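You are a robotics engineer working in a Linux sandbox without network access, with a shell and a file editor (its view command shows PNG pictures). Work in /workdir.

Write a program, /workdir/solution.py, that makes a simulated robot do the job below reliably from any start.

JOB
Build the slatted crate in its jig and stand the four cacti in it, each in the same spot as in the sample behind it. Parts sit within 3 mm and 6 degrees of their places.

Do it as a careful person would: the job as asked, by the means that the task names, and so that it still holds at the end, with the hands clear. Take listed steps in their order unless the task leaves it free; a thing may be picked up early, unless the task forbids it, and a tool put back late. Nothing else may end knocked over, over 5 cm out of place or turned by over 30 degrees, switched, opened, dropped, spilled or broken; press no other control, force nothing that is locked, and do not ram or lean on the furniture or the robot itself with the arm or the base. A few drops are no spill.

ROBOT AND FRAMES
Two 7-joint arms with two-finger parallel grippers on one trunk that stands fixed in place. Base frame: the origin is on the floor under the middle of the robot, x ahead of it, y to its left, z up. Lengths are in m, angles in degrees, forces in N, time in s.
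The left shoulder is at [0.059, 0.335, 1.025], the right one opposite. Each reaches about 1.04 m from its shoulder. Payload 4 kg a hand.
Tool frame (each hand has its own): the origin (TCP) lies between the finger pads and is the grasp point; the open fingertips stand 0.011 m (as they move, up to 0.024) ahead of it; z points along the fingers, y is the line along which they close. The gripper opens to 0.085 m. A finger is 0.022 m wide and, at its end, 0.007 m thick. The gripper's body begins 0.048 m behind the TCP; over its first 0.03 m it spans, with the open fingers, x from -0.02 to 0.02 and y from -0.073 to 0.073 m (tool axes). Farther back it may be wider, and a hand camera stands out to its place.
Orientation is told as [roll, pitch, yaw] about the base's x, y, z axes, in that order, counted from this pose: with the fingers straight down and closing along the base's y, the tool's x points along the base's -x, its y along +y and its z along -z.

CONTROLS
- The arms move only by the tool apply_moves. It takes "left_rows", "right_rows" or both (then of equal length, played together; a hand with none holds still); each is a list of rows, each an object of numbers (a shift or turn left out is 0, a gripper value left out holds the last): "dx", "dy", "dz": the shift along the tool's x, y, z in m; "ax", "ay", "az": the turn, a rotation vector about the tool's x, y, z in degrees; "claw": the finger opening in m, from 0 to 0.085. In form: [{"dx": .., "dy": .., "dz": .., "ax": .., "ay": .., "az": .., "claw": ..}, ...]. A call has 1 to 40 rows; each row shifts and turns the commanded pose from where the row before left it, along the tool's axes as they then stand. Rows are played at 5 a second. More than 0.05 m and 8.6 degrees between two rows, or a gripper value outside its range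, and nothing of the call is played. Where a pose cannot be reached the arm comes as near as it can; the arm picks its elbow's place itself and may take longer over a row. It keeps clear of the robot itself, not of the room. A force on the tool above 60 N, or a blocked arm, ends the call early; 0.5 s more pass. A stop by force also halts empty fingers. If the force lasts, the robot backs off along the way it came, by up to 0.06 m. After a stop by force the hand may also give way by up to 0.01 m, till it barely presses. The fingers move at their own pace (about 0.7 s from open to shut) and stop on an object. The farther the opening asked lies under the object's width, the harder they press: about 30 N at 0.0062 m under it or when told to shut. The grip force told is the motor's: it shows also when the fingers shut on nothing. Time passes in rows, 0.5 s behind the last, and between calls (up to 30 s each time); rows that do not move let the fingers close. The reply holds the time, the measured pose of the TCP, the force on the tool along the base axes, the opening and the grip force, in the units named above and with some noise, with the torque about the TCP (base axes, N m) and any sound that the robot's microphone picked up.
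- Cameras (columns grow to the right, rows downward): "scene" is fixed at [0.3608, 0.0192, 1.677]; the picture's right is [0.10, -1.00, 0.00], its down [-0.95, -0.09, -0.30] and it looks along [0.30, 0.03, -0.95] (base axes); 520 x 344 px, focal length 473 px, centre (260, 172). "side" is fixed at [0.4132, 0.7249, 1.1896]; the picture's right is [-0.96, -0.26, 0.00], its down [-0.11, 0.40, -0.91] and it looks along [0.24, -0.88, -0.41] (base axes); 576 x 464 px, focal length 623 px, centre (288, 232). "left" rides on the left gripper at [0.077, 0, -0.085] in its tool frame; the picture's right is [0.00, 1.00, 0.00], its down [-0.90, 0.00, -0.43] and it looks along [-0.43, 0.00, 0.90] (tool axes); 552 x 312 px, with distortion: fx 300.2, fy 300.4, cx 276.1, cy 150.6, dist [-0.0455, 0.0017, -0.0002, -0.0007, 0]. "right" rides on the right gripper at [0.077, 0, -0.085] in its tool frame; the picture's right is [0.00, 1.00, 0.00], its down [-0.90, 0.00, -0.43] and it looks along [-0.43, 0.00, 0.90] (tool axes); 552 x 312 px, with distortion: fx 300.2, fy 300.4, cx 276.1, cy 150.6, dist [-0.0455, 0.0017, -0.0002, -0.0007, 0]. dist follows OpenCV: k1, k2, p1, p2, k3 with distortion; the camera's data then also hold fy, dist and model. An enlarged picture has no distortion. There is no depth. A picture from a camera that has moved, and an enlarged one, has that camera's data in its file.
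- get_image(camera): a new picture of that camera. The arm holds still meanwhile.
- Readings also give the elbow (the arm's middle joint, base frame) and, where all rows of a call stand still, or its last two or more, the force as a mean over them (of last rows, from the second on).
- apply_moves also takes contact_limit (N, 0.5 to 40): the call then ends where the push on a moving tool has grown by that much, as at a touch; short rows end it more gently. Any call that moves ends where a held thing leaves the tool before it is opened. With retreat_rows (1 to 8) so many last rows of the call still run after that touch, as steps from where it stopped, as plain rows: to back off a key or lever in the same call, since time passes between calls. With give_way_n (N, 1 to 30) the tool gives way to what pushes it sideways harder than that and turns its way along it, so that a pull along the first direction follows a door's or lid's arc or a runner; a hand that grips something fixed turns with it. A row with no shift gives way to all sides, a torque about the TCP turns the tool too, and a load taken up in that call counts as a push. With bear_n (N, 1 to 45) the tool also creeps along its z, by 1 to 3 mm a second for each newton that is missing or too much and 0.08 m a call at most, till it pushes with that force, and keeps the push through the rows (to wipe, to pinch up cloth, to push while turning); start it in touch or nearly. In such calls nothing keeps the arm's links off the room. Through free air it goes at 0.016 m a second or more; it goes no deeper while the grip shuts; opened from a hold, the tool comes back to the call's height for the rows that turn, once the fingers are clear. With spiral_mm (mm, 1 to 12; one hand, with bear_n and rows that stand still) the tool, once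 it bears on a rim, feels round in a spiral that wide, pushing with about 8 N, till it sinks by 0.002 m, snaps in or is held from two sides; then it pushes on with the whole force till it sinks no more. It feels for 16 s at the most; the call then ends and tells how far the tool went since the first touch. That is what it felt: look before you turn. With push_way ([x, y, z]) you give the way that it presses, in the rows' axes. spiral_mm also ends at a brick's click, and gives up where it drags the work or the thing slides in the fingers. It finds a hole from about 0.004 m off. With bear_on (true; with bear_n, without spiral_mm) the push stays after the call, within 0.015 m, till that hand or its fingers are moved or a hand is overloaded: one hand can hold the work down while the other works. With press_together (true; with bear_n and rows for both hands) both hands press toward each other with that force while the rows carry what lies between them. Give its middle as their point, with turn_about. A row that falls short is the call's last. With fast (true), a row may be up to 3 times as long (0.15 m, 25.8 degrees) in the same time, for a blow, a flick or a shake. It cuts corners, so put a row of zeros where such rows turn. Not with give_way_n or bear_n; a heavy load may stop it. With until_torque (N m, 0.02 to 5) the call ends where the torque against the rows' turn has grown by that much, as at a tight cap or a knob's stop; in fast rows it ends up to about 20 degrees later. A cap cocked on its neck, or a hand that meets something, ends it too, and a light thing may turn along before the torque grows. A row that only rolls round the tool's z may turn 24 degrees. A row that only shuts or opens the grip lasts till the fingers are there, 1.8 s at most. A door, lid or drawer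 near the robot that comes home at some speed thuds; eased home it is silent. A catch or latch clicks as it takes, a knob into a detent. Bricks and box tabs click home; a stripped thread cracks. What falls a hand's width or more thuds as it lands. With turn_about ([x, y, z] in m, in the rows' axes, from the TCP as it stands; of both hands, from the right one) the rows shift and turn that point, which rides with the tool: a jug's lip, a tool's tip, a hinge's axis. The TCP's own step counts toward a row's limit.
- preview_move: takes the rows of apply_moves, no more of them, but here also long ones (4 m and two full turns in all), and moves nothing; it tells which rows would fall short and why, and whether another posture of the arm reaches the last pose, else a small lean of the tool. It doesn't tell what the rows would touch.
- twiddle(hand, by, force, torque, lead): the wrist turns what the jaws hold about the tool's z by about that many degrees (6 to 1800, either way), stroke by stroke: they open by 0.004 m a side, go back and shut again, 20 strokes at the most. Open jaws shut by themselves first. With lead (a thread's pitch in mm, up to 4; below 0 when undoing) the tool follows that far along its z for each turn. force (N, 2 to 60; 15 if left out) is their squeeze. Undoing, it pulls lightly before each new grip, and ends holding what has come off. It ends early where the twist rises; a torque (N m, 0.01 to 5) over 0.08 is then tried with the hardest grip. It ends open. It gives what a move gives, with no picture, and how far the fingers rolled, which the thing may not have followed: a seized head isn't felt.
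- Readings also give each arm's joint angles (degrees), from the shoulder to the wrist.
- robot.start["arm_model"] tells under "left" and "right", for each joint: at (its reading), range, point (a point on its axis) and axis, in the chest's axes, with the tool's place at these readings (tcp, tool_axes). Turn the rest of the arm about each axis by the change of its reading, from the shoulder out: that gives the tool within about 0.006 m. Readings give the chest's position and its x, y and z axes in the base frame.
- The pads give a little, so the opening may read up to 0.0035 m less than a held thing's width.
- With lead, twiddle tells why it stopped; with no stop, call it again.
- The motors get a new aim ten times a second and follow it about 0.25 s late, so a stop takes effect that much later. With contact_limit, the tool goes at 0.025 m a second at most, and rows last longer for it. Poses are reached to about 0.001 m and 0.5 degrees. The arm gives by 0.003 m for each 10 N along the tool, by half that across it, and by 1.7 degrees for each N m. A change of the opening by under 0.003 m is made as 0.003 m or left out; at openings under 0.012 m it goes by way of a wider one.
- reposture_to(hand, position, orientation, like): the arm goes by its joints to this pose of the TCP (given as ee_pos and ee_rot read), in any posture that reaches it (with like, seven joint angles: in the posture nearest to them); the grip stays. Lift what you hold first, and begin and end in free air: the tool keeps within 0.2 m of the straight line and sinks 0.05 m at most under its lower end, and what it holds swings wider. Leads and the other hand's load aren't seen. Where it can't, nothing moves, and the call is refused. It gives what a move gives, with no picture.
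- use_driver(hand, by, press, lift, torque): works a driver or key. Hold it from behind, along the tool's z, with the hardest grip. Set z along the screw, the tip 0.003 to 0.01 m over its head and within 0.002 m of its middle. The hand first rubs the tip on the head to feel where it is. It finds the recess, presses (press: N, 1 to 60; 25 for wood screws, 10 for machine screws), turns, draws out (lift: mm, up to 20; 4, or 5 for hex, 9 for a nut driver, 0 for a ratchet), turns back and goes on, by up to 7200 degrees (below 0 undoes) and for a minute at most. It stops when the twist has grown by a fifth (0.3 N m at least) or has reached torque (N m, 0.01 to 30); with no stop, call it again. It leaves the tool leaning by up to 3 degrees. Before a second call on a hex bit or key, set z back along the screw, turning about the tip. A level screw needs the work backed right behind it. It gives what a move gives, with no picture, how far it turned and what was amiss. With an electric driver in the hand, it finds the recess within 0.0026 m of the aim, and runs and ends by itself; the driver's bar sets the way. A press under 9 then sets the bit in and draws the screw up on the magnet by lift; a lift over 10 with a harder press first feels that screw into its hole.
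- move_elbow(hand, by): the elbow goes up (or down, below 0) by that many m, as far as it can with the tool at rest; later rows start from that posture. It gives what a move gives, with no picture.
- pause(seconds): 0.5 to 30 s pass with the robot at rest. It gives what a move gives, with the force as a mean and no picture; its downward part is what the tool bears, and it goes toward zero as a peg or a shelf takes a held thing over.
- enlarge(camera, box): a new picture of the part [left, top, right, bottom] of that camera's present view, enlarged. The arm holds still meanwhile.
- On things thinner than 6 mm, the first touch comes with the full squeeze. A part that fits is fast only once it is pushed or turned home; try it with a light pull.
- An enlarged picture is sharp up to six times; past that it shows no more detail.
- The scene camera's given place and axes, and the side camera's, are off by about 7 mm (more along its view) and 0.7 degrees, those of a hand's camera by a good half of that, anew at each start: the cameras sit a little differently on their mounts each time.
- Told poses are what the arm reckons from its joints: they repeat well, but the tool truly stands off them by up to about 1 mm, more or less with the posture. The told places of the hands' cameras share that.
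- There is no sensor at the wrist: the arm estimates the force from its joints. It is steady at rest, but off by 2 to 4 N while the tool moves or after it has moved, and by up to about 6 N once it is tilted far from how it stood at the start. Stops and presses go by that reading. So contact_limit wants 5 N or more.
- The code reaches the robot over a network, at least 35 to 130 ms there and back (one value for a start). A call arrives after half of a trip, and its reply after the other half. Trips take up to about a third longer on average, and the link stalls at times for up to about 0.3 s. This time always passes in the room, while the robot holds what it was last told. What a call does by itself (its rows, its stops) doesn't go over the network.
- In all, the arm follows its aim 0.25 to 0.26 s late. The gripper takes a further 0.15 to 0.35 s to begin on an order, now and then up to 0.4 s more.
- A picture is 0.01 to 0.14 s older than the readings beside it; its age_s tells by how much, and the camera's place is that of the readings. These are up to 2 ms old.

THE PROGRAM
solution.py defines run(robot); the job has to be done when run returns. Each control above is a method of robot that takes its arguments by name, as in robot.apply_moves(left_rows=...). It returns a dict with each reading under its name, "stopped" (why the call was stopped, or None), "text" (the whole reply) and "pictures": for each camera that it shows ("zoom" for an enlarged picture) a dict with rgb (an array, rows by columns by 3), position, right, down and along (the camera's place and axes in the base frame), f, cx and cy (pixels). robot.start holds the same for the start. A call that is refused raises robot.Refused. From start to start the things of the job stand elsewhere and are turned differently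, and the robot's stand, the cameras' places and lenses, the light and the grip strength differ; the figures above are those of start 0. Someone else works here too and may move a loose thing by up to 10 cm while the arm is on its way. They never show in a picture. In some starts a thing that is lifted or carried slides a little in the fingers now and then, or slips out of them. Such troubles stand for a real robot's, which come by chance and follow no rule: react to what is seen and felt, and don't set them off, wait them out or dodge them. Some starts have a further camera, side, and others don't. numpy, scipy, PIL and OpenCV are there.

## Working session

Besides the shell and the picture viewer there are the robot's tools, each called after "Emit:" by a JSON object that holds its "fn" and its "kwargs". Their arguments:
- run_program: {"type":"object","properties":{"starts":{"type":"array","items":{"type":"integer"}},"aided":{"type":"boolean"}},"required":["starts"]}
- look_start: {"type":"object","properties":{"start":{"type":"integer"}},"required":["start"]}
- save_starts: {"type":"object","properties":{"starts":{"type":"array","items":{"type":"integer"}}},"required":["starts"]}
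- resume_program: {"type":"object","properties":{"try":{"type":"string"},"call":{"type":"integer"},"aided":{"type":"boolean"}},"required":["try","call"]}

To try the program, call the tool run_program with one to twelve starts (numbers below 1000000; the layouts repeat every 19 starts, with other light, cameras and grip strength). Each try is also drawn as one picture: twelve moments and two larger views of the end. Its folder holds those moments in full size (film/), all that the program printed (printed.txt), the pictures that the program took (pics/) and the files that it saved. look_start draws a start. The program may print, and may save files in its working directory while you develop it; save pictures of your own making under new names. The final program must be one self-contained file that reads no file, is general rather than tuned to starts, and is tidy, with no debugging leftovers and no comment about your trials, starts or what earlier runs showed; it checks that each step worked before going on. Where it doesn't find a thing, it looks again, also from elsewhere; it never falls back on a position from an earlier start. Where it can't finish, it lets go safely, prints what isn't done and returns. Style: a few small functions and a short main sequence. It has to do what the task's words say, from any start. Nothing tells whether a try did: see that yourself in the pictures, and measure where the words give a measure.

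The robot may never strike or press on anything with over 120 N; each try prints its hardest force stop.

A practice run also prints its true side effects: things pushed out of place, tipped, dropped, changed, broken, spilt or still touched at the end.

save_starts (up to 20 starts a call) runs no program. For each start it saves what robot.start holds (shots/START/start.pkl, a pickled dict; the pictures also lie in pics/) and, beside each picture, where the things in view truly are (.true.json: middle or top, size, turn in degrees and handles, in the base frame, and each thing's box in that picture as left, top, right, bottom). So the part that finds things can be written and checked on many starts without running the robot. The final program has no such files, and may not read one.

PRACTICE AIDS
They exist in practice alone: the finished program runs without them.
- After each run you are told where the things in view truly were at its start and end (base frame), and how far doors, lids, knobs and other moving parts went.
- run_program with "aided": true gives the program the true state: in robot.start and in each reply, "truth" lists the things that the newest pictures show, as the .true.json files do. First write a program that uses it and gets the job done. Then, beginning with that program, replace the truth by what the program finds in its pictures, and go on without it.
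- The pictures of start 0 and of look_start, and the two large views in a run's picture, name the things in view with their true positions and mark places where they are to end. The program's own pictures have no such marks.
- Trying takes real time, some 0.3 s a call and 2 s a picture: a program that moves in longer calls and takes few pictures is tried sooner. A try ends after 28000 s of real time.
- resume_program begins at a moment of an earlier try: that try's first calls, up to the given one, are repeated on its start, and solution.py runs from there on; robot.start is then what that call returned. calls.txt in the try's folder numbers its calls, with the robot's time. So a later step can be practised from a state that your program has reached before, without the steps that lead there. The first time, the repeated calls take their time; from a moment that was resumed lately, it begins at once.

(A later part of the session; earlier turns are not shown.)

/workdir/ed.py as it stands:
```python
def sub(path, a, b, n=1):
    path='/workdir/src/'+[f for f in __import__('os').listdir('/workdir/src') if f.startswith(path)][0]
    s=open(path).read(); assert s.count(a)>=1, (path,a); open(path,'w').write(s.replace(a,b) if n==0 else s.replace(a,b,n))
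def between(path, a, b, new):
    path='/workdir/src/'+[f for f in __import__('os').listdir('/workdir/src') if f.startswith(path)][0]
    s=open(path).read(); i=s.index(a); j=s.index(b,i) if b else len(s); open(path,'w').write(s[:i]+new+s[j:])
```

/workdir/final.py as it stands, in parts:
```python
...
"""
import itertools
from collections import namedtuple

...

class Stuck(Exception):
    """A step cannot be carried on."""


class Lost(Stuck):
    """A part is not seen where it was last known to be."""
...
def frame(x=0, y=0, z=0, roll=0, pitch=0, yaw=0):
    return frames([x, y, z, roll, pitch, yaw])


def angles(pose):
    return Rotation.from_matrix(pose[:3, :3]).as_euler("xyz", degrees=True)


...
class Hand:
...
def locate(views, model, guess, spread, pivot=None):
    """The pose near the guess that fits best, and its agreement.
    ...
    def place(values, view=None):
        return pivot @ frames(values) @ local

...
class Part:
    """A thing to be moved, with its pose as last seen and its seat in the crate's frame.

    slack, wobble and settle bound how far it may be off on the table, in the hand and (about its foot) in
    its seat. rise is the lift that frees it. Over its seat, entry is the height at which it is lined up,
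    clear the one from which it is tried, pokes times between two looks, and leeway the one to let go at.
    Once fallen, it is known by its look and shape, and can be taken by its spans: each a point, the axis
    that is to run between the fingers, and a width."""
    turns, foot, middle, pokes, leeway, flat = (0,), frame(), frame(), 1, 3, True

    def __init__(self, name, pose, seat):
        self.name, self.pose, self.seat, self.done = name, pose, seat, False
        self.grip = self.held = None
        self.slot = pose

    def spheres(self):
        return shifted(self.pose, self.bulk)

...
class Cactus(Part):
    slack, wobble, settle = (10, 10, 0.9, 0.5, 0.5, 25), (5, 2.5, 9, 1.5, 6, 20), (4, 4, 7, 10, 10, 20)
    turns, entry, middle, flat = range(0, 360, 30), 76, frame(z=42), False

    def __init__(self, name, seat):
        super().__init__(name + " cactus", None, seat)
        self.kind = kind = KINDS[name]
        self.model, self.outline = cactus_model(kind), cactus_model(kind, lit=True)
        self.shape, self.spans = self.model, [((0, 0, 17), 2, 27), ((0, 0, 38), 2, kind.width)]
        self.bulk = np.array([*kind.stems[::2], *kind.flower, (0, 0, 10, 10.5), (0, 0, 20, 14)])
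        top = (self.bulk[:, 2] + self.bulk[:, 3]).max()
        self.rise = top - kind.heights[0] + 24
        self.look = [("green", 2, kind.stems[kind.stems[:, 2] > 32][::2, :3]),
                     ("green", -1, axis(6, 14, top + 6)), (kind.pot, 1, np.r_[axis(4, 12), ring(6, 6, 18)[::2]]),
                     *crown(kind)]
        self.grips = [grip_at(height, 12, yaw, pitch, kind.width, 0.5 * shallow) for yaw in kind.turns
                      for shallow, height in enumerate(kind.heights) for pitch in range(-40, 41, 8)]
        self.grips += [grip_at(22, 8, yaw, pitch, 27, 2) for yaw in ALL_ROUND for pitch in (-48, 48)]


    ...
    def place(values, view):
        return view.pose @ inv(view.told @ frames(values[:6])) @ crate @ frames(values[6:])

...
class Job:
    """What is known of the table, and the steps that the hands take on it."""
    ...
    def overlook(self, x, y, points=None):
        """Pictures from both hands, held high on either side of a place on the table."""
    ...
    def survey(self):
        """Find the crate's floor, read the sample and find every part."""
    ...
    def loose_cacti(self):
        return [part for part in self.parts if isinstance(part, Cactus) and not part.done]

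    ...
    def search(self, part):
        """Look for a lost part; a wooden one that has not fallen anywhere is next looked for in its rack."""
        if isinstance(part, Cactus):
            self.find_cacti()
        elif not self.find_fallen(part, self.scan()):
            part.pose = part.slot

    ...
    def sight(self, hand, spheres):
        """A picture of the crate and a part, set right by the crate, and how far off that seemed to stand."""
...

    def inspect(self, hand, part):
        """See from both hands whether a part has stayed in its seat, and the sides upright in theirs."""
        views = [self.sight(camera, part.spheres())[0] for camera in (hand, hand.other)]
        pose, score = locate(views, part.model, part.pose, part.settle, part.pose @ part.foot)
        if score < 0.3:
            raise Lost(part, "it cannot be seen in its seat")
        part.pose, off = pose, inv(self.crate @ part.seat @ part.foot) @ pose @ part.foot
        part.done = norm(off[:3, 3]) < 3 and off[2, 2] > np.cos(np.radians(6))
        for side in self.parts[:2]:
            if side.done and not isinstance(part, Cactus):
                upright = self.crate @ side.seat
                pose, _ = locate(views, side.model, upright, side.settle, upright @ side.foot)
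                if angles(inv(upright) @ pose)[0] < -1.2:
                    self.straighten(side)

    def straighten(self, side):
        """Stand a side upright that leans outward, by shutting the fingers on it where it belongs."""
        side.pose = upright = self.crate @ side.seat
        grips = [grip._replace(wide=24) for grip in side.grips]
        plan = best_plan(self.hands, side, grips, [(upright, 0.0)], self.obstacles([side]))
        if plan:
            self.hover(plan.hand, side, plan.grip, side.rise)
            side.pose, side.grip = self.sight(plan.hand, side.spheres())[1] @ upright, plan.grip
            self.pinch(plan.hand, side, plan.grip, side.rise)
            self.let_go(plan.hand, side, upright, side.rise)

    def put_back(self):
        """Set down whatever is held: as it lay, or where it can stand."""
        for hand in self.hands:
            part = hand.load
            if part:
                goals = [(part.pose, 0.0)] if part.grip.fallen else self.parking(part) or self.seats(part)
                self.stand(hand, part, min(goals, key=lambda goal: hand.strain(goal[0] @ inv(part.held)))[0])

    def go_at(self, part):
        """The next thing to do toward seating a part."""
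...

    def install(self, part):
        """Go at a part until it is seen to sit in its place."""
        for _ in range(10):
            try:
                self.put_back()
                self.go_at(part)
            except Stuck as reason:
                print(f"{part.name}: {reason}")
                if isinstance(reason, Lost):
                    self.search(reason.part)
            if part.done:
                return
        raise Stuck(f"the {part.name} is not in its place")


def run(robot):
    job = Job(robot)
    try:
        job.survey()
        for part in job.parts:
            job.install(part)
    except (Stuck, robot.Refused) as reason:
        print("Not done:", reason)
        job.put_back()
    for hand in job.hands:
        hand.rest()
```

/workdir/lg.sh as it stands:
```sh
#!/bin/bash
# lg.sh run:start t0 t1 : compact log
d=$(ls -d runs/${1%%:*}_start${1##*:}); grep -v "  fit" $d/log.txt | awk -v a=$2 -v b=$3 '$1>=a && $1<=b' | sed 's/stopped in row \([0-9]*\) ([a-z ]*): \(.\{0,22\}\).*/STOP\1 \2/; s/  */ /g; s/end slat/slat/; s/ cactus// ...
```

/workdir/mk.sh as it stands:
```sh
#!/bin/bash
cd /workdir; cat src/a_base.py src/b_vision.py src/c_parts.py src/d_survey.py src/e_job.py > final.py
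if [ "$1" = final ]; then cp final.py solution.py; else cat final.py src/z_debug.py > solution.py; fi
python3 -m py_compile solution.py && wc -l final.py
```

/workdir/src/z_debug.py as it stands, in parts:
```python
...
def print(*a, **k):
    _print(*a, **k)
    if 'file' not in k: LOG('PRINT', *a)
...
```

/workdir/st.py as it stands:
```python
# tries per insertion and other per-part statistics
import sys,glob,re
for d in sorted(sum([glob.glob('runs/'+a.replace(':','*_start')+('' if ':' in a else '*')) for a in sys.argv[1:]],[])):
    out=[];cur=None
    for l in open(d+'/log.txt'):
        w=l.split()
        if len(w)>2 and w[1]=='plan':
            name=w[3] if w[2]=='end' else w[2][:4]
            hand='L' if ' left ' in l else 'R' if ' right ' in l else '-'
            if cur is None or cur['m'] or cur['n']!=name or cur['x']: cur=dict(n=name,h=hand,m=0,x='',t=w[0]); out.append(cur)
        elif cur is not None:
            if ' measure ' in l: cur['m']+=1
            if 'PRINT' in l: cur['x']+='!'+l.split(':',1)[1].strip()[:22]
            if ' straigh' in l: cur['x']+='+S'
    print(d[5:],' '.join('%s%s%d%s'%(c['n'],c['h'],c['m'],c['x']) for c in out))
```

```bash
cd /workdir; ./lg.sh 026:7 0 2000 | cut -c1-165 | awk '!/measure/ || ++n%3==1' | grep -v "#\|state" | head -60
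```

```text
 602 plan barrel 3.6 right [0 0 -218.6] [0 0 -228.] 25 [661.1 -16.2 738.9] 8.8s
 624 L0 look_ov [364] barrel d [-2.5 0.7 0.1 0 -0.1 -0.1] 0.86 [528.2 -90.5 730.1 0 -0.1 6.4] true [529. -92. 760.] top 789 yaw 3.0 tilt 0
 637 MOVED big potted barrel [528. -92. 805.] [529. -92. 760.] tilt 1
 639 DROPPED at [527.7 -91.3 883.5 -0.3 0.2 141.5]
 639 PRINT barrel: it slipped out of the fingers
 639 plan barrel 3.6 right [0.1 0 -38.6] [0 0 -48.] 25 [661.1 -16.2 738.9] 9.0s
 657 L1 look_ov [376] barrel d [2. -0.1 0 0 0 6.2] 0.82 [530.3 -90.4 730.1 0 -0.1 12.6] true [529. -92. 760.] top 789 yaw -2.0 tilt 0
 679 L4 measure [387, 388] barrel d [-0.6 0.7 0.4 -0.4 -1.4 1.6] 0.86 [661.1 -17. 815.1 -1.3 -0.8 -1.1] true [661. -17. 845.] top 875 yaw -18.0 tilt 1
 694 L9 inspect [394, 395] barrel d [-1.6 0.8 1.1 -0.1 3.1 5.5] 0.55 [659.5 -15.4 740. -0.1 3.1 4.1] true [661. -16. 769.] top 798 yaw -18.0 tilt 0
 694 plan column 0.2 right [0 8. -166.8] [0 8. -184.8] 14.5 [696.1 -62.2 738.9] 3.5s
 711 L10 look_ov [401] column d [-3. 0.5 -0.1 0.1 0.2 2.1] 0.92 [565.6 32.4 729.9 0.1 0.2 15.3] true [566. 32. 772.] top 813 yaw -39.0 tilt 0
 724 MOVED big potted column [567. 32. 823.] [566. 32. 772.] tilt 1
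 726 DROPPED at [567. 33.2 883.5 0 7.9 -164.9]
 726 PRINT column: it slipped out of the fingers
 726 plan column 0.2 right [-0.1 7.8 -164.7] [0 8. -184.8] 14.5 [696.1 -62.2 738.9] 3.5s
 734 L11 look_ov [413] column d [0 -0.2 -0.1 0.3 0.2 -0.9] 0.93 [565.6 32.2 729.8 0.3 0.4 14.4] true [566. 31. 772.] top 813 yaw -61.0 tilt 0
 762 L14 measure [426, 427] column d [-0.3 0.4 1.8 -0.3 -0.5 -2. ] 0.90 [695.8 -62.6 816.7 0.4 0.7 -6.7] true [696. -63. 857.] top 899 yaw -80.0 tilt 0
 776 L19 inspect [433, 434] column d [0.9 -0.6 2.1 0.4 0.3 -3.5] 0.87 [696.9 -62.9 741. 0.4 0.3 -10.2] true [697. -64. 781.] top 822 yaw -80.0 tilt 0
 776 plan cluster 1.5 right [0 0 -152.3] [0 0 -180.8] 19 [661.1 -62.2 738.9] 1.3s
 794 L20 look_ov [441] cluster d [1.6 -0.7 0 0 -0.1 1.8] 0.95 [654. -174. 730. 0 -0.1 -147.6] true [653. -175. 770.] top 809 yaw -149.0 tilt 0
 807 MOVED big potted cluster [653. -175. 823.] [697. -151. 754.] tilt 69
 808 MOVED big potted cluster [697. -151. 754.] [698. -135. 743.] tilt 91
 810 DROPPED at [654.3 -173.7 903. 0.1 -0.1 -150.5]
 810 PRINT cluster: it slipped out of the fingers
 810 plan cluster 1.6 right [0.1 0 -210.6] [0 0 -180.8] 19 [661.1 -62.2 738.9] 1.8s
 817 L21 look_ov [453] cluster d [0 0 0 0 0 -0.] 0.00 [654. -174. 730. 0 -0.1 -147.6] true [698. -135. 743.] top 760 yaw 115.0 tilt 91
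 817 PRINT cluster: it is not where it was seen
 916 fallen [524, 525] cluster [712. -129. 749.8] [664.3 -146.8 746.1 -97.7 -12. -68.7] 0.70
 916 plan cluster 2.3 left [92.6 -45.4 113.5] [0 8. 179.2] 19 [661.1 -62.2 738.9] 1.3s
 916 rescue right w 27 [679.4 -139.2 740.9 -18. 0 -160.3] meet [617.5 -184.9 907.1 9.5 46.8 -86.4] [618.6 -169.3 927.9 46.7 -10.2 -161.3] 1.6s
 939 L22 look_ov [531] cluster d [0.6 -0.3 0 0 0 0.5] 0.75 [665. -147.4 749.3 -97.7 -12. -68.2] true [698. -135. 743.] top 760 yaw 115.0 tilt 91
 939 L23 look_ov [531] cluster d [-1.5 0.7 -3.1 -1.4 -0.3 0.2] 0.74 [663.5 -146.6 746.3 -97.9 -13.4 -68. ] true [698. -135. 743.] top 760 yaw 115.0 tilt 91
 1002 L26 measure [558, 559] cluster d [0.7 -1.5 -3.2 0.5 2.9 17.5] 0.68 [662.5 -59.8 811.3 2.1 -2. -40.7] true [660. -61. 850.] top 891 yaw 58.0 tilt 4
 1005 L31 measure [561, 562] cluster d [-0.1 -1.6 0 -0.6 0.6 13. ] 0.66 [661.6 -62.2 814.5 1. 0.1 -44.7] true [662. -64. 854.] top 894 yaw 58.0 tilt 1
 1020 L36 inspect [568, 569] cluster d [0 0.4 3.8 0.3 -0.9 -12.5] 0.49 [661.4 -61.9 742.7 0.3 -0.9 -57.3] true [661. -63. 779.] top 818 yaw 59.0 tilt 0
 1020 plan cluster 3.4 right [-0.6 -0.8 -0.3] [0 0 -0.8] 19 [661.1 -62.2 738.9] 1.2s
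 1040 L37 look_ov [575] cluster d [-0.4 1.6 0.1 0 0 0 ] 0.46 [662.5 -60.8 742.8 0.3 -0.9 -57.3] true [661. -63. 779.] top 818 yaw 59.0 tilt 0
 1063 L40 measure [585, 586] cluster d [-1.4 1.8 -2.5 -0.1 0.2 -7. ] 0.52 [659.5 -62.1 812.7 -0.1 0 -63.9] true [660. -62. 851.] top 891 yaw 60.0 tilt 1
 1077 L45 inspect [592, 593] cluster d [0.4 0.4 0.1 -1.3 -0.7 13.7] 0.44 [661.6 -62.4 739. -1.3 -0.8 -47.9] true [661. -63. 779.] top 818 yaw 60.0 tilt 0
 1077 plan saguaro 0.9 left [0 8. 203.] [0 8. 159.3] 12.5 [696.1 -16.2 738.9] 1.0s
 1090 L46 look_ov [599] saguaro d [0 -0.2 0.1 0.1 0 0.4] 0.80 [521.6 -29.2 730.1 0.1 0 -165.6] true [519. -30. 777.] top 823 yaw -167.0 tilt 0
 1102 MOVED big potted saguaro [519. -30. 823.] [520. -30. 777.] tilt 0
 1104 DROPPED at [523.1 -28.2 875. 0.2 7.8 -156.4]
 1104 PRINT saguaro: it slipped out of the fingers
 1104 plan saguaro 0.9 left [0.1 8. 203.4] [0 8. 159.3] 12.5 [696.1 -16.2 738.9] 1.1s
 1110 L47 look_ov [611] saguaro d [0.3 -0.2 0 0.1 0 -16.4] 0.85 [521.3 -29.1 730.1 0.2 0.1 178. ] true [520. -30. 777.] top 823 yaw 177.0 tilt 0
 1138 L50 measure [624, 625] saguaro d [-0.3 -0.8 1.5 -0.4 -0.2 -0.1] 0.87 [695.2 -15.8 816.2 -0.5 -0.1 150. ] true [695. -16. 861.] top 908 yaw 148.0 tilt 0
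 1151 L55 inspect [631, 632] saguaro d [0 0.5 -0.1 0.1 -0.3 -2.6] 0.64 [695.8 -16.7 738.8 0.1 -0.2 147.6] true [696. -17. 786.] top 832 yaw 148.0 tilt 0
 1169 real time 570
```

```bash
cd /workdir; cat > e7.py <<'E'
from ed import *
sub('a','import itertools\n','import contextlib\nimport itertools\nimport warnings\n')
sub('a','''

class Stuck(''','''
warnings.filterwarnings("ignore", "Gimbal lock")


class Stuck(''')
between('e','    def inspect(','    def straighten(','''    def judge(self, views, part):
        """Settle from some views whether a part sits in its seat."""
        pose, score = locate(views, part.model, part.pose, part.settle, part.pose @ part.foot)
        off = inv(self.crate @ part.seat @ part.foot) @ pose @ part.foot
        part.done = score > 0.3 and norm(off[:3, 3] / part.tolerance) < 1 and off[2, 2] > np.cos(np.radians(6))
        if score <= 0.3:
            raise Lost(part, "it cannot be seen in its seat")
        part.pose = pose

    def inspect(self, hand, part):
        """See from both hands whether a part has stayed in its seat, and the sides upright in theirs."""
        views = [self.sight(camera, part.spheres())[0] for camera in (hand, hand.other)]
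        self.judge(views, part)
        for side in self.parts[:2]:
            if side.done and not isinstance(part, Cactus):
                upright = self.crate @ side.seat
                pose, _ = locate(views, side.model, upright, side.settle, upright @ side.foot)
                if angles(inv(upright) @ pose)[0] < -1.2:
                    self.straighten(side)

    def review(self):
        """Look at the finished crate from both sides, for a cactus that a later one has put out of place."""
        cacti = [part for part in self.parts if isinstance(part, Cactus)]
        self.overlook(*self.crate[:2, 3])
        views = [self.sight(hand, np.concatenate([cactus.spheres() for cactus in cacti]))[0] for hand in self.hands]
        for cactus in cacti:
            with contextlib.suppress(Lost):
                self.judge(views, cactus)

''')
between('e','    def install(','','''    def install(self, part):
        """Go at a part until it is seen to sit in its place."""
        for _ in range(12):
            try:
                self.put_back()
                if not part.done:
                    self.go_at(part)
            except Stuck as reason:
                print(f"{part.name}: {reason}")
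                if isinstance(reason, Lost):
                    self.search(reason.part)
            if part.done:
                return
        raise Stuck(f"the {part.name} could not be put in its place")


def run(robot):
    job = Job(robot)
    try:
        job.survey()
        for part in job.parts:
            job.install(part)
        job.review()
        for cactus in job.loose_cacti():
            job.install(cactus)
    except (Stuck, robot.Refused) as reason:
        left = ", ".join(part.name for part in job.parts if not part.done) or "the whole job"
        print(f"Stopped, as {reason}. Not done: {left}.")
    for step in (job.put_back, *(hand.rest for hand in job.hands)):
        with contextlib.suppress(Stuck, robot.Refused):
            step()
''')
sub('e','''                if not part.done:
                    self.go_at(part)
''','''                self.go_at(part)
''')
sub('c','''    turns, foot, middle, pokes, leeway, flat = (0,), frame(), frame(), 1, 3, True
''','''    turns, foot, middle, pokes, leeway, tolerance, flat = (0,), frame(), frame(), 1, 3, (3, 3, 3), True
''')
sub('c','''    turns, entry, middle, flat = range(0, 360, 30), 76, frame(z=42), False
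''','''    turns, entry, middle, tolerance, flat = range(0, 360, 30), 76, frame(z=42), (3.5, 3.5, 5), False
''')
E
python3 e7.py; ./mk.sh; grep -h " inspect .*cactus" runs/02[04]_start*/log.txt | sed 's/  */ /g' | awk '{$1=$2=$3=$4=$5=""; print}' | cut -c1-75 | head -32
```

```text
1394 final.py
     barrel cactus d [-1. -0.4 0.3 -0.9 0.9 1.5] 0.78 [659.3 33.2 739.3 -0.
     column cactus d [ 0.1 0.7 2.4 -0.3 0.7 0.3] 0.90 [695.8 -12.3 741.4 -0
     barrel cactus d [-0. -0.3 1.9 0.2 0.5 -5.8] 0.81 [661.1 83.7 740.9 0.2
     column cactus d [0.1 0.7 2.1 0.5 1. 3.7] 0.75 [695.7 38.6 741. 0.5 1. 
     cluster cactus d [-1.2 -0.6 0. -0.5 0.3 -2.4] 0.65 [660.4 39.3 739. -0
     saguaro cactus d [-0.9 -0.2 0.1 0.1 0.5 0.3] 0.74 [695.2 84.2 739.1 0.
     barrel cactus d [-0.2 -1. 1.2 -0.4 0.8 8.6] 0.80 [660.4 81.5 740.2 -0.
     column cactus d [-1.4 -1.1 0.1 -0.4 0.9 0.2] 0.74 [694.4 36. 739. -0.4
     cluster cactus d [-0.7 -0.5 -1.6 -0.3 0.2 1.6] 0.66 [660.2 36.9 737.4 
     saguaro cactus d [ 1.9 0.7 0.6 0.1 -0.9 -14.8] 0.58 [ 694.2 81.4 739.5
     barrel cactus d [ 0.6 -0.2 1.2 -0.4 0.6 -2.5] 0.61 [660.1 -17.4 740.2 
     column cactus d [-0.9 -0.9 2.2 -0.5 0.4 6.5] 0.89 [693.8 -63.4 741.3 -
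     barrel cactus d [-0.8 0.2 0.5 0. 0.3 -1.9] 0.81 [659.1 33.5 739.4 0. 0
     column cactus d [-0.1 0.2 2.2 0.1 0.5 3. ] 0.92 [694.8 -12.3 741.1 0.1
     cluster cactus d [ 0.5 0. -0.7 -0.8 -0.4 1.4] 0.56 [659.7 -12.1 738.1 
     saguaro cactus d [ 1.9 0.6 -0.2 0.4 -1. -5.3] 0.76 [692.9 33.9 738.7 0
     barrel cactus d [-0. -0.1 1. -1.2 -0.4 0.2] 0.58 [659.8 -67.5 739.9 -1
     column cactus d [-0.9 0.1 1.5 -0.4 -0.5 0.2] 0.81 [ 694.2 -113. 740.4 
     cluster cactus d [ 4.4 0. -0.2 0.5 -3.6 -17. ] 0.46 [ 664.4 -112.7 738
     cluster cactus d [ 1.5 -0.5 -0.6 -0.4 -0.9 -9.2] 0.43 [ 661.6 -113.8 7
     saguaro cactus d [ 0.9 0.8 -0.2 0.4 -0.3 -0.1] 0.77 [693.7 -67.6 738.7
     barrel cactus d [ 0.7 -0.7 1.3 0.5 0. -6.5] 0.62 [661.7 -16.9 740.2 0.
     column cactus d [-0.3 0.3 0.9 0. -0.5 -2.7] 0.86 [695.8 -62. 739.8 0. 
     cluster cactus d [-0.1 0. -0.6 -0.6 -0.4 -0.6] 0.63 [ 661.2 -62.3 738.
     saguaro cactus d [ 0.6 1.5 -0.6 0.1 -0. -3.5] 0.68 [695.5 -17.8 738.3 
```

Emit:
{"fn": "run_program", "kwargs": {"starts": [16,4,10,17], "aided": true}}

```text
start 16: the program ran to its end; ended at 1000 s after 615 calls; force stops 0; side effects: none; picture: runs/027_start16/film.png
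truly, at the start (base frame, m): slatted crate side middle [0.726, -0.135, 0.769], turned -90.0 degrees; slatted crate side middle [0.774, -0.135, 0.769], turned -90.0 degrees; eared end slat middle [0.626, 0.281, 0.744], turned -90.0 degrees; eared end slat middle [0.626, 0.245, 0.744], turned -90.0 degrees; eared end slat middle [0.626, 0.209, 0.744], turned -90.0 degrees; eared end slat middle [0.74, 0.281, 0.744], turned -90.0 degrees; eared end slat middle [0.74, 0.245, 0.744], turned -90.0 degrees; eared end slat middle [0.74, 0.209, 0.744], turned -90.0 degrees; big potted barrel cactus middle [0.577, 0.111, 0.76], turned 159.0 degrees; big potted cluster cactus middle [0.597, -0.006, 0.77], turned -15.0 degrees; big potted saguaro cactus middle [0.582, -0.21, 0.777], turned 175.0 degrees; big potted column cactus middle [0.624, -0.123, 0.772], turned -45.0 degrees; crate floor middle [0.678, 0.06, 0.742], turned -90.0 degrees; dresser cornice middle [0.537, 0.45, 0.739], turned -90.0 degrees; dresser shelf middle [0.601, 0.435, 0.748], turned -90.0 degrees; dresser shelf middle [0.659, 0.435, 0.748], turned -90.0 degrees
truly, at the end (base frame, m): slatted crate side middle [0.635, 0.059, 0.773], turned 90.0 degrees; slatted crate side middle [0.724, 0.059, 0.773], turned -90.0 degrees; eared end slat middle [0.681, 0.001, 0.796], turned -90.0 degrees; eared end slat middle [0.68, 0.001, 0.777], turned -90.0 degrees; eared end slat middle [0.679, 0.001, 0.758], turned -90.0 degrees; eared end slat middle [0.681, 0.117, 0.796], turned -90.0 degrees; eared end slat middle [0.68, 0.117, 0.777], turned -90.0 degrees; eared end slat middle [0.679, 0.117, 0.758], turned -90.0 degrees; big potted barrel cactus middle [0.662, 0.082, 0.769], turned 153.0 degrees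; big potted cluster cactus middle [0.662, 0.036, 0.779], turned -61.0 degrees; big potted saguaro cactus middle [0.696, 0.083, 0.786], turned -178.0 degrees; big potted column cactus middle [0.697, 0.037, 0.781], turned -56.0 degrees; dresser cornice middle [0.537, 0.45, 0.739], turned -90.0 degrees; dresser shelf middle [0.601, 0.435, 0.748], turned -90.0 degrees; dresser shelf middle [0.659, 0.435, 0.748], turned -90.0 degrees; plate rack middle [0.74, 0.435, 0.787], turned -90.0 degrees

start 4: the program ran to its end; ended at 962 s after 528 calls; force stops 0; side effects: none; picture: runs/027_start4/film.png
truly, at the start (base frame, m): slatted crate side middle [0.726, -0.235, 0.769], turned -90.0 degrees; slatted crate side middle [0.774, -0.235, 0.769], turned -90.0 degrees; eared end slat middle [0.626, 0.181, 0.744], turned -90.0 degrees; eared end slat middle [0.626, 0.145, 0.744], turned -90.0 degrees; eared end slat middle [0.626, 0.109, 0.744], turned -90.0 degrees; eared end slat middle [0.74, 0.181, 0.744], turned -90.0 degrees; eared end slat middle [0.74, 0.145, 0.744], turned -90.0 degrees; eared end slat middle [0.74, 0.109, 0.744], turned -90.0 degrees; big potted barrel cactus middle [0.639, -0.251, 0.76], turned -42.0 degrees; big potted cluster cactus middle [0.559, -0.261, 0.77], turned 113.0 degrees; big potted saguaro cactus middle [0.588, -0.169, 0.777], turned -29.0 degrees; big potted column cactus middle [0.914, -0.162, 0.772], turned -148.0 degrees; dresser shelf middle [0.601, 0.335, 0.748], turned -90.0 degrees; dresser cornice middle [0.537, 0.35, 0.739], turned -90.0 degrees; dresser shelf middle [0.659, 0.335, 0.748], turned -90.0 degrees; crate floor middle [0.678, -0.04, 0.742], turned -90.0 degrees
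truly, at the end (base frame, m): slatted crate side middle [0.634, -0.041, 0.773], turned 90.0 degrees; slatted crate side middle [0.723, -0.041, 0.773], turned -90.0 degrees; eared end slat middle [0.679, -0.099, 0.795], turned -90.0 degrees; eared end slat middle [0.679, -0.099, 0.776], turned -90.0 degrees; eared end slat middle [0.679, -0.099, 0.757], turned -90.0 degrees; eared end slat middle [0.679, 0.017, 0.795], turned -90.0 degrees; eared end slat middle [0.678, 0.017, 0.776], turned -90.0 degrees; eared end slat middle [0.679, 0.017, 0.757], turned -90.0 degrees; big potted barrel cactus middle [0.662, -0.018, 0.769], turned -70.0 degrees; big potted cluster cactus middle [0.66, -0.063, 0.779], turned 112.0 degrees; big potted saguaro cactus middle [0.697, -0.018, 0.786], turned -2.0 degrees; big potted column cactus middle [0.695, -0.063, 0.781], turned -43.0 degrees; dresser cornice middle [0.537, 0.35, 0.739], turned -90.0 degrees; dresser shelf middle [0.601, 0.335, 0.748], turned -90.0 degrees; dresser shelf middle [0.659, 0.335, 0.748], turned -90.0 degrees; dresser base middle [0.668, 0.525, 0.765], turned -90.0 degrees

start 10: the program ran to its end; ended at 1069 s after 606 calls; force stops 0; side effects: none; picture: runs/027_start10/film.png
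truly, at the start (base frame, m): slatted crate side middle [0.726, -0.185, 0.769], turned -90.0 degrees; slatted crate side middle [0.774, -0.185, 0.769], turned -90.0 degrees; eared end slat middle [0.626, 0.231, 0.744], turned -90.0 degrees; eared end slat middle [0.626, 0.195, 0.744], turned -90.0 degrees; eared end slat middle [0.626, 0.159, 0.744], turned -90.0 degrees; eared end slat middle [0.74, 0.231, 0.744], turned -90.0 degrees; eared end slat middle [0.74, 0.195, 0.744], turned -90.0 degrees; eared end slat middle [0.74, 0.159, 0.744], turned -90.0 degrees; big potted barrel cactus middle [0.575, -0.066, 0.76], turned 19.0 degrees; big potted cluster cactus middle [0.818, -0.238, 0.77], turned 112.0 degrees; big potted saguaro cactus middle [0.654, -0.152, 0.777], turned 90.0 degrees; big potted column cactus middle [0.549, 0.038, 0.772], turned 141.0 degrees; crate floor middle [0.678, 0.01, 0.742], turned -90.0 degrees; dresser shelf middle [0.601, 0.385, 0.748], turned -90.0 degrees; dresser cornice middle [0.537, 0.4, 0.739], turned -90.0 degrees; dresser shelf middle [0.659, 0.385, 0.748], turned -90.0 degrees
truly, at the end (base frame, m): slatted crate side middle [0.634, 0.01, 0.773], turned 90.0 degrees; slatted crate side middle [0.722, 0.01, 0.773], turned -90.0 degrees; eared end slat middle [0.678, -0.048, 0.795], turned -90.0 degrees; eared end slat middle [0.678, -0.048, 0.776], turned -90.0 degrees; eared end slat middle [0.677, -0.047, 0.757], turned -90.0 degrees; eared end slat middle [0.679, 0.068, 0.795], turned -91.0 degrees; eared end slat middle [0.679, 0.068, 0.776], turned -90.0 degrees; eared end slat middle [0.677, 0.068, 0.757], turned -90.0 degrees; big potted barrel cactus middle [0.661, 0.033, 0.769], turned 46.0 degrees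; big potted cluster cactus middle [0.661, -0.012, 0.779], turned 120.0 degrees; big potted saguaro cactus middle [0.695, 0.033, 0.786], turned 146.0 degrees; big potted column cactus middle [0.696, -0.012, 0.781], turned 156.0 degrees; dresser cornice middle [0.537, 0.4, 0.739], turned -90.0 degrees; dresser shelf middle [0.601, 0.385, 0.748], turned -90.0 degrees; dresser shelf middle [0.659, 0.385, 0.748], turned -90.0 degrees; plate rack middle [0.74, 0.385, 0.787], turned -90.0 degrees
barrel cactus: it cannot be seen in the hand
barrel cactus: it is not where it was seen

start 17: the program ran to its end; ended at 920 s after 514 calls; force stops 0; side effects: none; picture: runs/027_start17/film.png
truly, at the start (base frame, m): slatted crate side middle [0.726, -0.185, 0.769], turned -90.0 degrees; slatted crate side middle [0.774, -0.185, 0.769], turned -90.0 degrees; eared end slat middle [0.626, 0.231, 0.744], turned -90.0 degrees; eared end slat middle [0.626, 0.195, 0.744], turned -90.0 degrees; eared end slat middle [0.626, 0.159, 0.744], turned -90.0 degrees; eared end slat middle [0.74, 0.231, 0.744], turned -90.0 degrees; eared end slat middle [0.74, 0.195, 0.744], turned -90.0 degrees; eared end slat middle [0.74, 0.159, 0.744], turned -90.0 degrees; big potted barrel cactus middle [0.522, 0.11, 0.76], turned -137.0 degrees; big potted cluster cactus middle [0.553, 0.047, 0.77], turned 49.0 degrees; big potted saguaro cactus middle [0.526, -0.251, 0.777], turned 61.0 degrees; big potted column cactus middle [0.752, 0.124, 0.772], turned -172.0 degrees; dresser shelf middle [0.601, 0.385, 0.748], turned -90.0 degrees; dresser cornice middle [0.537, 0.4, 0.739], turned -90.0 degrees; dresser shelf middle [0.659, 0.385, 0.748], turned -90.0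 degrees; plate rack middle [0.74, 0.385, 0.787], turned -90.0 degrees
truly, at the end (base frame, m): slatted crate side middle [0.634, 0.01, 0.773], turned 90.0 degrees; slatted crate side middle [0.722, 0.01, 0.773], turned -90.0 degrees; eared end slat middle [0.678, -0.048, 0.795], turned -91.0 degrees; eared end slat middle [0.678, -0.048, 0.776], turned -91.0 degrees; eared end slat middle [0.678, -0.048, 0.757], turned -91.0 degrees; eared end slat middle [0.679, 0.068, 0.795], turned -91.0 degrees; eared end slat middle [0.679, 0.068, 0.776], turned -91.0 degrees; eared end slat middle [0.679, 0.068, 0.757], turned -91.0 degrees; big potted barrel cactus middle [0.66, 0.034, 0.769], turned -139.0 degrees; big potted cluster cactus middle [0.66, -0.012, 0.779], turned 65.0 degrees; big potted saguaro cactus middle [0.695, 0.034, 0.786], turned 1.0 degrees; big potted column cactus middle [0.695, -0.013, 0.781], turned 180.0 degrees; dresser cornice middle [0.537, 0.4, 0.739], turned -90.0 degrees; dresser shelf middle [0.601, 0.385, 0.748], turned -90.0 degrees; dresser shelf middle [0.659, 0.385, 0.748], turned -90.0 degrees; plate rack middle [0.74, 0.385, 0.787], turned -90.0 degrees
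```

```bash
cd /workdir; ls runs/027_start16; python3 st.py 027; for s in 16 4 10 17; do grep -c "apply . 7" runs/027_start$s/log.txt; done; ./lg.sh 027:16 215 460 | awk '!/measure/ || ++n%3==1' | cut -c1-150 | head -70
```

```text
calls.txt
film
film.png
log.txt
pics
printed.txt
rec.pkl
solution.py
027_start10 sideR3 sideR6 slatL12 slatL6 slatL6 slatL6 slatL15 slatL6 barrL3!it cannot be seen in t barrL0!it is not where it was barrL6 coluR3 clusR6 saguR6
027_start16 sideR3 sideR12 slatL69 slatL6 slatL6 sideL0 slatL6 slatL6 slatL6 sideL0 barrL3 coluL3 clusL3 saguL6
027_start17 sideR6 sideR3 slatL6 slat-0 coluL0 slatL6 slatL6 slatL6 slatL6 slatL6 barrL3 coluR3 clusR12 saguR3
027_start4 sideR3 sideR3 slatR6 slatL6 slatR6 slatL6 slatL18 slatL6 barrR3 coluR3 clusR3 saguR3 clusR9
47
34
33
32
 216 #147 r 7 [626.7 59.8 811.9] F [-0.2, -1.7, 3.0] w 2.8 g 35.4 
 219 #148 r 7 [627.6 60.3 808.3] F [0.4, -1.6, 3.7] w 2.8 g 35.4 STOP8 the force on the tool 
 220 #149 r [627.6 60.3 808.2] F [0.4, -1.8, 3.3] w 12.8 g 0.0 
 222 L11 judge [151, 152] side d [0 -0.2 -0.3 0.2 0 -0.1] 0.79 [627.8 60. 806.7 0.2 -0.1 89.8] true [634. 60. 773.] top 807 yaw 90.0 tilt 0
 222 L12 inspect [151, 152] side d [0 -0.2 -0.3 0.2 0 -0.1] 0.79 [627.8 60. 806.7 0.2 -0.1 89.8] true [634. 60. 773.] top 807 yaw 90.0 tilt 0
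 222 state 152 side
 222 plan side 3.3 right [0 30. -89.9] [0 30. -90.2] 3 [728.5 59.7 806.9] 0.0s
 233 L13 look_ov [158] side d [1.9 -0.2 0.1 0 0 -0.5] 0.99 [781.2 -135.9 803.1 0 0 -90.4] true [774. -135. 769.] top 803 yaw -90.0 tilt 0
 237 #160 r 8 [781.1 -142.4 803. ] F [0.3, -1.2, 2.8] w 12.8 g 0.1 
 238 #161 r [780.9 -142.4 803.2] F [-0.2, -1.1, 3.0] w 2.8 g 35.6 
 254 L16 measure [170, 171] side d [-0.2 1.1 -0.8 0 0.2 0 ] 0.97 [729.1 61. 834.3 0.1 0.2 -89.7] true [722. 61. 801.] top 835 yaw -90.0 tilt 0
 257 #173 r 7 [728.3 52.7 814.5] F [-1.2, -3.1, 3.7] w 3.2 g 36.3 
 261 L21 measure [177, 178] side d [-0.1 1.1 0.4 0 -1. 0 ] 0.97 [728.9 60.4 835. 0.1 -0.8 -90.2] true [722. 60. 802.] top 837 yaw -91.0 tilt 1
 265 #180 r 7 [728.2 53.2 814.2] F [0.5, -1.3, 4.6] w 3.2 g 35.8 
 269 L26 measure [184, 185] side d [-0.1 1.2 0.4 0 -0.8 0 ] 0.98 [728.8 61.5 836.2 0.1 -1.2 -90.4] true [721. 60. 803.] top 839 yaw -91.0 tilt 2
 272 #187 r 7 [728.2 50.9 815.3] F [-0.3, -2.7, 5.9] w 3.2 g 36.1 
 276 #190 r 7 [728.1 52.2 814.6] F [-0.1, -1.1, 6.3] w 3.2 g 36.1 
 280 L31 measure [194, 195] side d [-0.1 1.1 -0.1 0 -0.1 0 ] 0.98 [729. 60. 834.6 -0.1 -0.2 -90.5] true [722. 59. 802.] top 836 yaw -91.0 tilt 1
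 284 #197 r 7 [727.9 51.6 815.2] F [-0.5, -3.0, 5.4] w 2.8 g 36.2 
 287 #200 r 7 [728.4 51.7 811.2] F [1.2, 0.6, 1.7] w 2.8 g 36.0 
 289 #201 r 7 [729.2 51.1 808.4] F [-1.9, -0.5, 2.6] w 2.8 g 35.5 STOP8 the force on the tool 
 290 #202 r [729.1 51.1 808.2] F [-1.5, -1.1, 1.3] w 12.8 g 0.1 
 292 L36 judge [204, 205] side d [0.3 0.1 0.4 4.7 -0.3 -0.1] 0.80 [723.7 59.7 807.9 4.7 -0.3 -90.2] true [720. 59. 774.] top 809 yaw -90.0 tilt 5
 292 L37 inspect [204, 205] side d [-0.2 0.1 -0.1 0.1 0.1 0.1] 0.82 [627.4 60. 806.8 0.1 0.1 89.9] true [634. 59. 773.] top 807 yaw 90.0 tilt 0
 292 L38 inspect [204, 205] side d [0.3 0.1 0.4 4.7 -0.3 -0.1] 0.80 [723.7 59.7 807.9 4.7 -0.3 -90.2] true [720. 59. 774.] top 809 yaw -90.0 tilt 5
 292 state 205 slat
 292 plan slat 0.0 left [0 6. 180.2] [0 6. 179.8] 3 [677.8 1.9 757.4] 0.0s
 308 L39 look_ov [211] slat d [-0.1 -0.6 0.3 0 0.1 -0.1] 0.98 [626.4 209.7 744.8 0 0.1 0.1] true [626. 209. 744.] top 754 yaw -90.0 tilt 0
 312 #213 l 8 [626.7 210.2 767.9] F [0.3, 1.3, 0.7] w 13.6 g 0.1 
 313 #214 l [626.7 209.8 767.9] F [0.0, 0.6, 0.1] w 2.8 g 35.5 
 333 L42 measure [223, 224] slat d [-5. -0.1 -0.3 0 -0.4 0 ] 0.78 [682.2 2.5 822.8 -0.1 0.3 -0.3] true [678. 1. 823.] top 832 yaw -90.0 tilt 0
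 334 L47 measure [226, 227] slat d [0.3 -0.5 -0.2 0 1.4 0 ] 0.79 [677.9 2.1 823.5 0.2 -1.3 -0.5] true [673. 1. 824.] top 835 yaw -90.0 tilt 2
 338 #229 l 7 [674.7 0.4 839.4] F [-0.3, 1.4, -1.0] w 2.8 g 36.0 STOP6 the force on the tool 
 339 L52 measure [231, 232] slat d [0.1 -0.4 1. 0 -1.9 0 ] 0.82 [678.2 1.4 824.9 -0.1 2. -0.2] true [674. 0 825.] top 835 yaw -90.0 tilt 2
 340 L57 measure [234, 235] slat d [0.1 -0.6 0 0 0.2 0 ] 0.83 [678.1 1.7 824.6 -0.1 2.1 -0.1] true [674. 1. 825.] top 835 yaw -90.0 tilt 2
 344 #237 l 7 [673.4 1.7 839.1] F [0.7, -0.7, -1.3] w 2.8 g 35.9 STOP5 the force on the tool 
 345 L62 measure [239, 240] slat d [0.8 -0.7 0.1 0 -0.9 0 ] 0.82 [676.9 2.2 824. 0 0.8 -0.2] true [672. 1. 824.] top 834 yaw -90.0 tilt 1
 347 L67 measure [242, 243] slat d [-1.4 -0.8 0.2 0 0.1 0 ] 0.81 [677.6 2.9 822.6 0 1.1 -0.2] true [673. 2. 823.] top 833 yaw -90.0 tilt 1
 350 #245 l 7 [673. 0.2 839.3] F [0.8, 1.4, 1.2] w 2.8 g 35.4 STOP4 the force on the tool 
 351 L72 measure [247, 248] slat d [0.1 -0.2 0.2 0 -0.2 0 ] 0.74 [678.2 1.3 823.8 0.1 0.2 -0.1] true [674. 1. 823.] top 833 yaw -90.0 tilt 0
 353 L77 measure [250, 251] slat d [0.1 0.3 0.5 0 -0.1 0 ] 0.68 [678.1 0.7 824.2 0.1 0.3 0 ] true [674. 1. 823.] top 833 yaw -90.0 tilt 0
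 356 #253 l 7 [673.1 2.5 839.2] F [2.3, 1.5, 0.5] w 2.8 g 35.4 STOP6 the force on the tool 
 358 L82 measure [255, 256] slat d [1.5 -0.9 -0.3 0 -1.1 0 ] 0.70 [678.7 3.1 823.2 -0.2 1. -0.2] true [674. 2. 824.] top 833 yaw -90.0 tilt 0
 359 L87 measure [258, 259] slat d [0.2 -0.9 0.3 0 1.1 0 ] 0.74 [678.6 3.2 822.8 -0.2 1.1 -0.2] true [674. 2. 823.] top 833 yaw -90.0 tilt 0
 363 #261 l 7 [671.4 0.4 837.2] F [0.1, 0.4, 2.4] w 2.8 g 35.5 STOP6 the force on the tool 
 364 L92 measure [263, 264] slat d [4.1 0.1 1.3 0 -1.8 0 ] 0.86 [677.1 0.3 825.2 -0.1 1.8 -0.1] true [673. 0 825.] top 835 yaw -90.0 tilt 1
 366 L97 measure [266, 267] slat d [-0.3 -0.7 -0.7 0 -0.4 0 ] 0.92 [677.1 1.1 824.2 -0.1 2.2 -0.1] true [673. 0 824.] top 835 yaw -90.0 tilt 1
 369 #269 l 7 [672.1 0.9 838.4] F [2.8, 0.7, 2.3] w 2.8 g 35.5 STOP5 the force on the tool 
 370 L102 measure [271, 272] slat d [0.2 0.5 1.8 0 0.1 0 ] 0.65 [678.5 0.4 824.9 0.2 0.2 0 ] true [674. 1. 824.] top 833 yaw -90.0 tilt 1
 372 L107 measure [274, 275] slat d [-2.1 0.5 -1.3 0 0.7 0 ] 0.65 [678.7 1.3 823.9 0.2 -0.5 -1.2] true [674. 1. 824.] top 834 yaw -90.0 tilt 1
 375 #277 l 7 [671.3 2.9 837.9] F [-0.5, -0.1, 1.2] w 2.8 g 35.9 STOP5 the force on the tool 
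 376 L112 measure [279, 280] slat d [2. -0.6 -0.4 0 -1. 0 ] 0.72 [678.1 2.6 822.9 -0.1 0.9 0.9] true [674. 2. 823.] top 833 yaw -89.0 tilt 0
 377 L117 measure [282, 283] slat d [-1.8 -0.6 -0.1 0 0.6 0 ] 0.71 [677.7 3.2 822.4 -0.1 1.2 0.8] true [673. 2. 823.] top 833 yaw -89.0 tilt 0
 380 #285 l 7 [670.4 0.1 838.6] F [0.6, -0.3, 2.3] w 2.8 g 35.4 STOP4 the force on the tool 
 382 L122 measure [287, 288] slat d [0.9 0 1.2 0 0.8 0 ] 0.84 [677. 0.3 825.2 0 -0.8 -0.6] true [673. 0 825.] top 835 yaw -90.0 tilt 1
 383 L127 measure [290, 291] slat d [0.2 0.2 0.2 0 -0.4 0 ] 0.85 [676.9 -0.1 824. 0 -0.3 0 ] true [673. 0 823.] top 834 yaw -90.0 tilt 1
 386 #293 l 7 [673.3 2.1 837.4] F [1.8, -0.3, 0.5] w 2.8 g 35.2 STOP6 the force on the tool 
 388 L132 measure [295, 296] slat d [0.3 -0.7 -0.5 0 -1.2 0 ] 0.83 [676.8 2.8 823.6 0 0.9 0.1] true [675. 2. 824.] top 833 yaw -90.0 tilt 0
 389 L137 measure [298, 299] slat d [0.2 -0.6 -0.2 0 -0.9 0 ] 0.84 [676.5 2.7 823. -0.3 2.3 0.2] true [674. 2. 823.] top 833 yaw -90.0 tilt 1
 393 #301 l 7 [672.7 0.7 838.3] F [1.8, 1.6, -0.7] w 2.8 g 35.3 STOP6 the force on the tool 
 394 L142 measure [303, 304] slat d [-0.5 -0.4 0.8 0 -0.5 0 ] 0.86 [674.8 2.5 824.3 0.2 0.5 -0.3] true [675. 1. 824.] top 834 yaw -90.0 tilt 0
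 395 L147 measure [306, 307] slat d [0 -0.4 0.1 0 0.1 0 ] 0.89 [674.8 2.4 824.2 0.2 0.4 -0.3] true [675. 1. 824.] top 833 yaw -90.0 tilt 0
 399 #309 l 7 [675.1 0.4 829.5] F [-0.9, -0.9, 1.0] w 2.8 g 35.5 
 400 L152 measure [311, 312] slat d [-3.4 0.2 0.4 0 -1.5 0 ] 0.70 [682.2 0.3 823.5 -0.3 1.5 -0.3] true [679. 0 823.] top 832 yaw -90.0 tilt 0
 405 #313 l 7 [675.7 1. 781.2] F [-0.5, -0.5, 0.6] w 2.8 g 35.6 
 407 #314 l 7 [675.6 0.9 778.7] F [2.7, -0.7, 1.7] w 2.8 g 36.1 STOP7 the force on the tool 
 408 #315 l [675. 0.3 778.9] F [1.8, 0.5, 0.1] w 12.8 g 0.0 
 411 L157 judge [317, 318] slat d [0.1 -0.2 -0.5 0 0.3 -0.1] 0.70 [677.9 1.7 756.9 0 0.3 -0.3] true [679. 1. 758.] top 767 yaw -90.0 tilt 0
 411 L158 inspect [317, 318] side d [0 0 -0.1 0.4 0.2 -0.1] 0.78 [627.7 60.3 806.9 0.4 0.2 89.7] true [635. 59. 773.] top 807 yaw 90.0 tilt 0
 411 L159 inspect [317, 318] side d [0 0.1 -0.3 0.1 -0.1 0 ] 1.00 [728.5 59.9 806.7 0.1 -0.1 -90.2] true [723. 59. 773.] top 807 yaw -90.0 tilt 0
```

```bash
cd /workdir; t=$(grep "cannot be seen in the hand" runs/027_start10/log.txt | head -1 | awk '{print $1}'); ./lg.sh 027:10 $((t-50)) $((t+160)) | cut -c1-150 | head -30
```

```text
 625 L147 judge [384, 385] slat d [0 -0.2 -0.3 0 -0.3 -0.4] 0.67 [677.7 68. 795.1 0 -0.3 -0.4] true [677. 68. 757.] top 767 yaw -90.0 tilt 0
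 625 L148 inspect [384, 385] side d [0.1 0.1 0.1 -0.8 -0.1 0.1] 0.71 [626.1 10.1 806.8 -0.8 -0.1 90.1] true [634. 10. 773.] top 807 yaw 90.0 tilt 0
 625 L149 inspect [384, 385] side d [-0.4 0 -0.1 0 0.2 0 ] 0.92 [728.3 10.2 806.7 0 0.2 -90. ] true [722. 10. 773.] top 807 yaw -90.0 tilt 1
 625 state 385 barrel
 625 plan barrel 3.2 left [0 0 165.4] [0 0 182.7] 25 [660.2 33.1 738.9] 8.3s
 649 L150 look_ov [391] barrel d [1.2 -1.3 0 0 0.1 4.1] 0.81 [575. -65.4 730. 0 0.1 4.5] true [575. -66. 760.] top 789 yaw 19.0 tilt 0
 653 #393 l 8 [574.7 -65.4 787.8] F [-1.0, -2.1, 1.5] w 35.8 g 0.1 
 656 #394 l [574.7 -65.4 788.2] F [-0.9, -2.3, 1.4] w 24.3 g 21.6 
 659 MOVED big potted barrel [575. -65. 770.] [580. -64. 760.] tilt 0
 659 #396 l [575.1 -65.4 820.4] F [-1.3, -1.6, -2.5] w 17.3 g 0.3 STOP6 the held thing left th
 674 L153 measure [403, 404] barrel d [-0.1 0 -0.4 0 0 0 ] 0.01 [658. 32.8 813.7 -0.1 0.1 18. ] true [580. -64. 760.] top 789 yaw 22.0 tilt 0
 674 L154 measure [403, 404] barrel d [-0.1 0 -0.2 0 0 0 ] 0.01 [650.3 32.4 814.5 2.5 9.8 18.2] true [580. -64. 760.] top 789 yaw 22.0 tilt 0
 674 L155 measure [403, 404] barrel d [0 0 0 0 0 -0.] -0.00 [665.5 33.2 814.8 -2.7 -9.5 18.2] true [580. -64. 760.] top 789 yaw 22.0 tilt 0
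 674 PRINT barrel: it cannot be seen in the hand
 685 #408 l 6 [527.8 -49.6 784.1] F [-1.4, -0.9, -0.4] w 17.3 g 0.1 
 687 #409 l [527.8 -49.6 784.2] F [-1.4, -0.9, -0.4] w 31.4 g 0.0 
 689 state 410 barrel
 689 plan barrel 3.0 left [0 0 120.] [0 0 137.7] 25 [660.2 33.1 738.9] 10.1s
 714 L156 look_ov [416] barrel d [0 0 0 0 0 0.] 0.00 [527.7 -49.9 729.9 0 0 0 ] true [580. -64. 760.] top 789 yaw 22.0 tilt 0
 714 PRINT barrel: it is not where it was seen
 782 state 472 barrel
 782 plan barrel 3.3 left [0 0 154.5] [0 0 182.7] 25 [660.2 33.1 738.9] 8.5s
 802 L157 look_ov [478] barrel d [1.5 -0.9 0 0 0.1 2.8] 0.83 [579.8 -63.8 730. 0 0.1 -7.7] true [580. -64. 760.] top 789 yaw 22.0 tilt 0
 806 #480 l 8 [579.7 -63.3 786.9] F [-1.1, -1.5, -0.2] w 36.5 g 0.1 
 808 #481 l [579.8 -63.4 787.3] F [-1.1, -2.1, -0.2] w 25.6 g 21.3 
 828 L160 measure [490, 491] barrel d [-1.9 -0.1 1.1 0.3 -1.5 -8. ] 0.84 [658.3 32.6 815.4 0.1 1.4 9.9] true [660. 33. 845.] top 874 yaw 46.0 tilt 0
 828 L161 measure [490, 491] barrel d [-2.4 0 1.5 0.3 6.5 -4.9] 0.85 [657.4 32.7 815.8 0.7 3.3 12.9] true [660. 33. 845.] top 874 yaw 46.0 tilt 0
 828 L162 measure [490, 491] barrel d [3.4 0 1.2 0.1 -3.5 -0.6] 0.64 [659. 32.6 815.8 -1.7 -6.4 17.4] true [660. 33. 845.] top 874 yaw 46.0 tilt 0
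```

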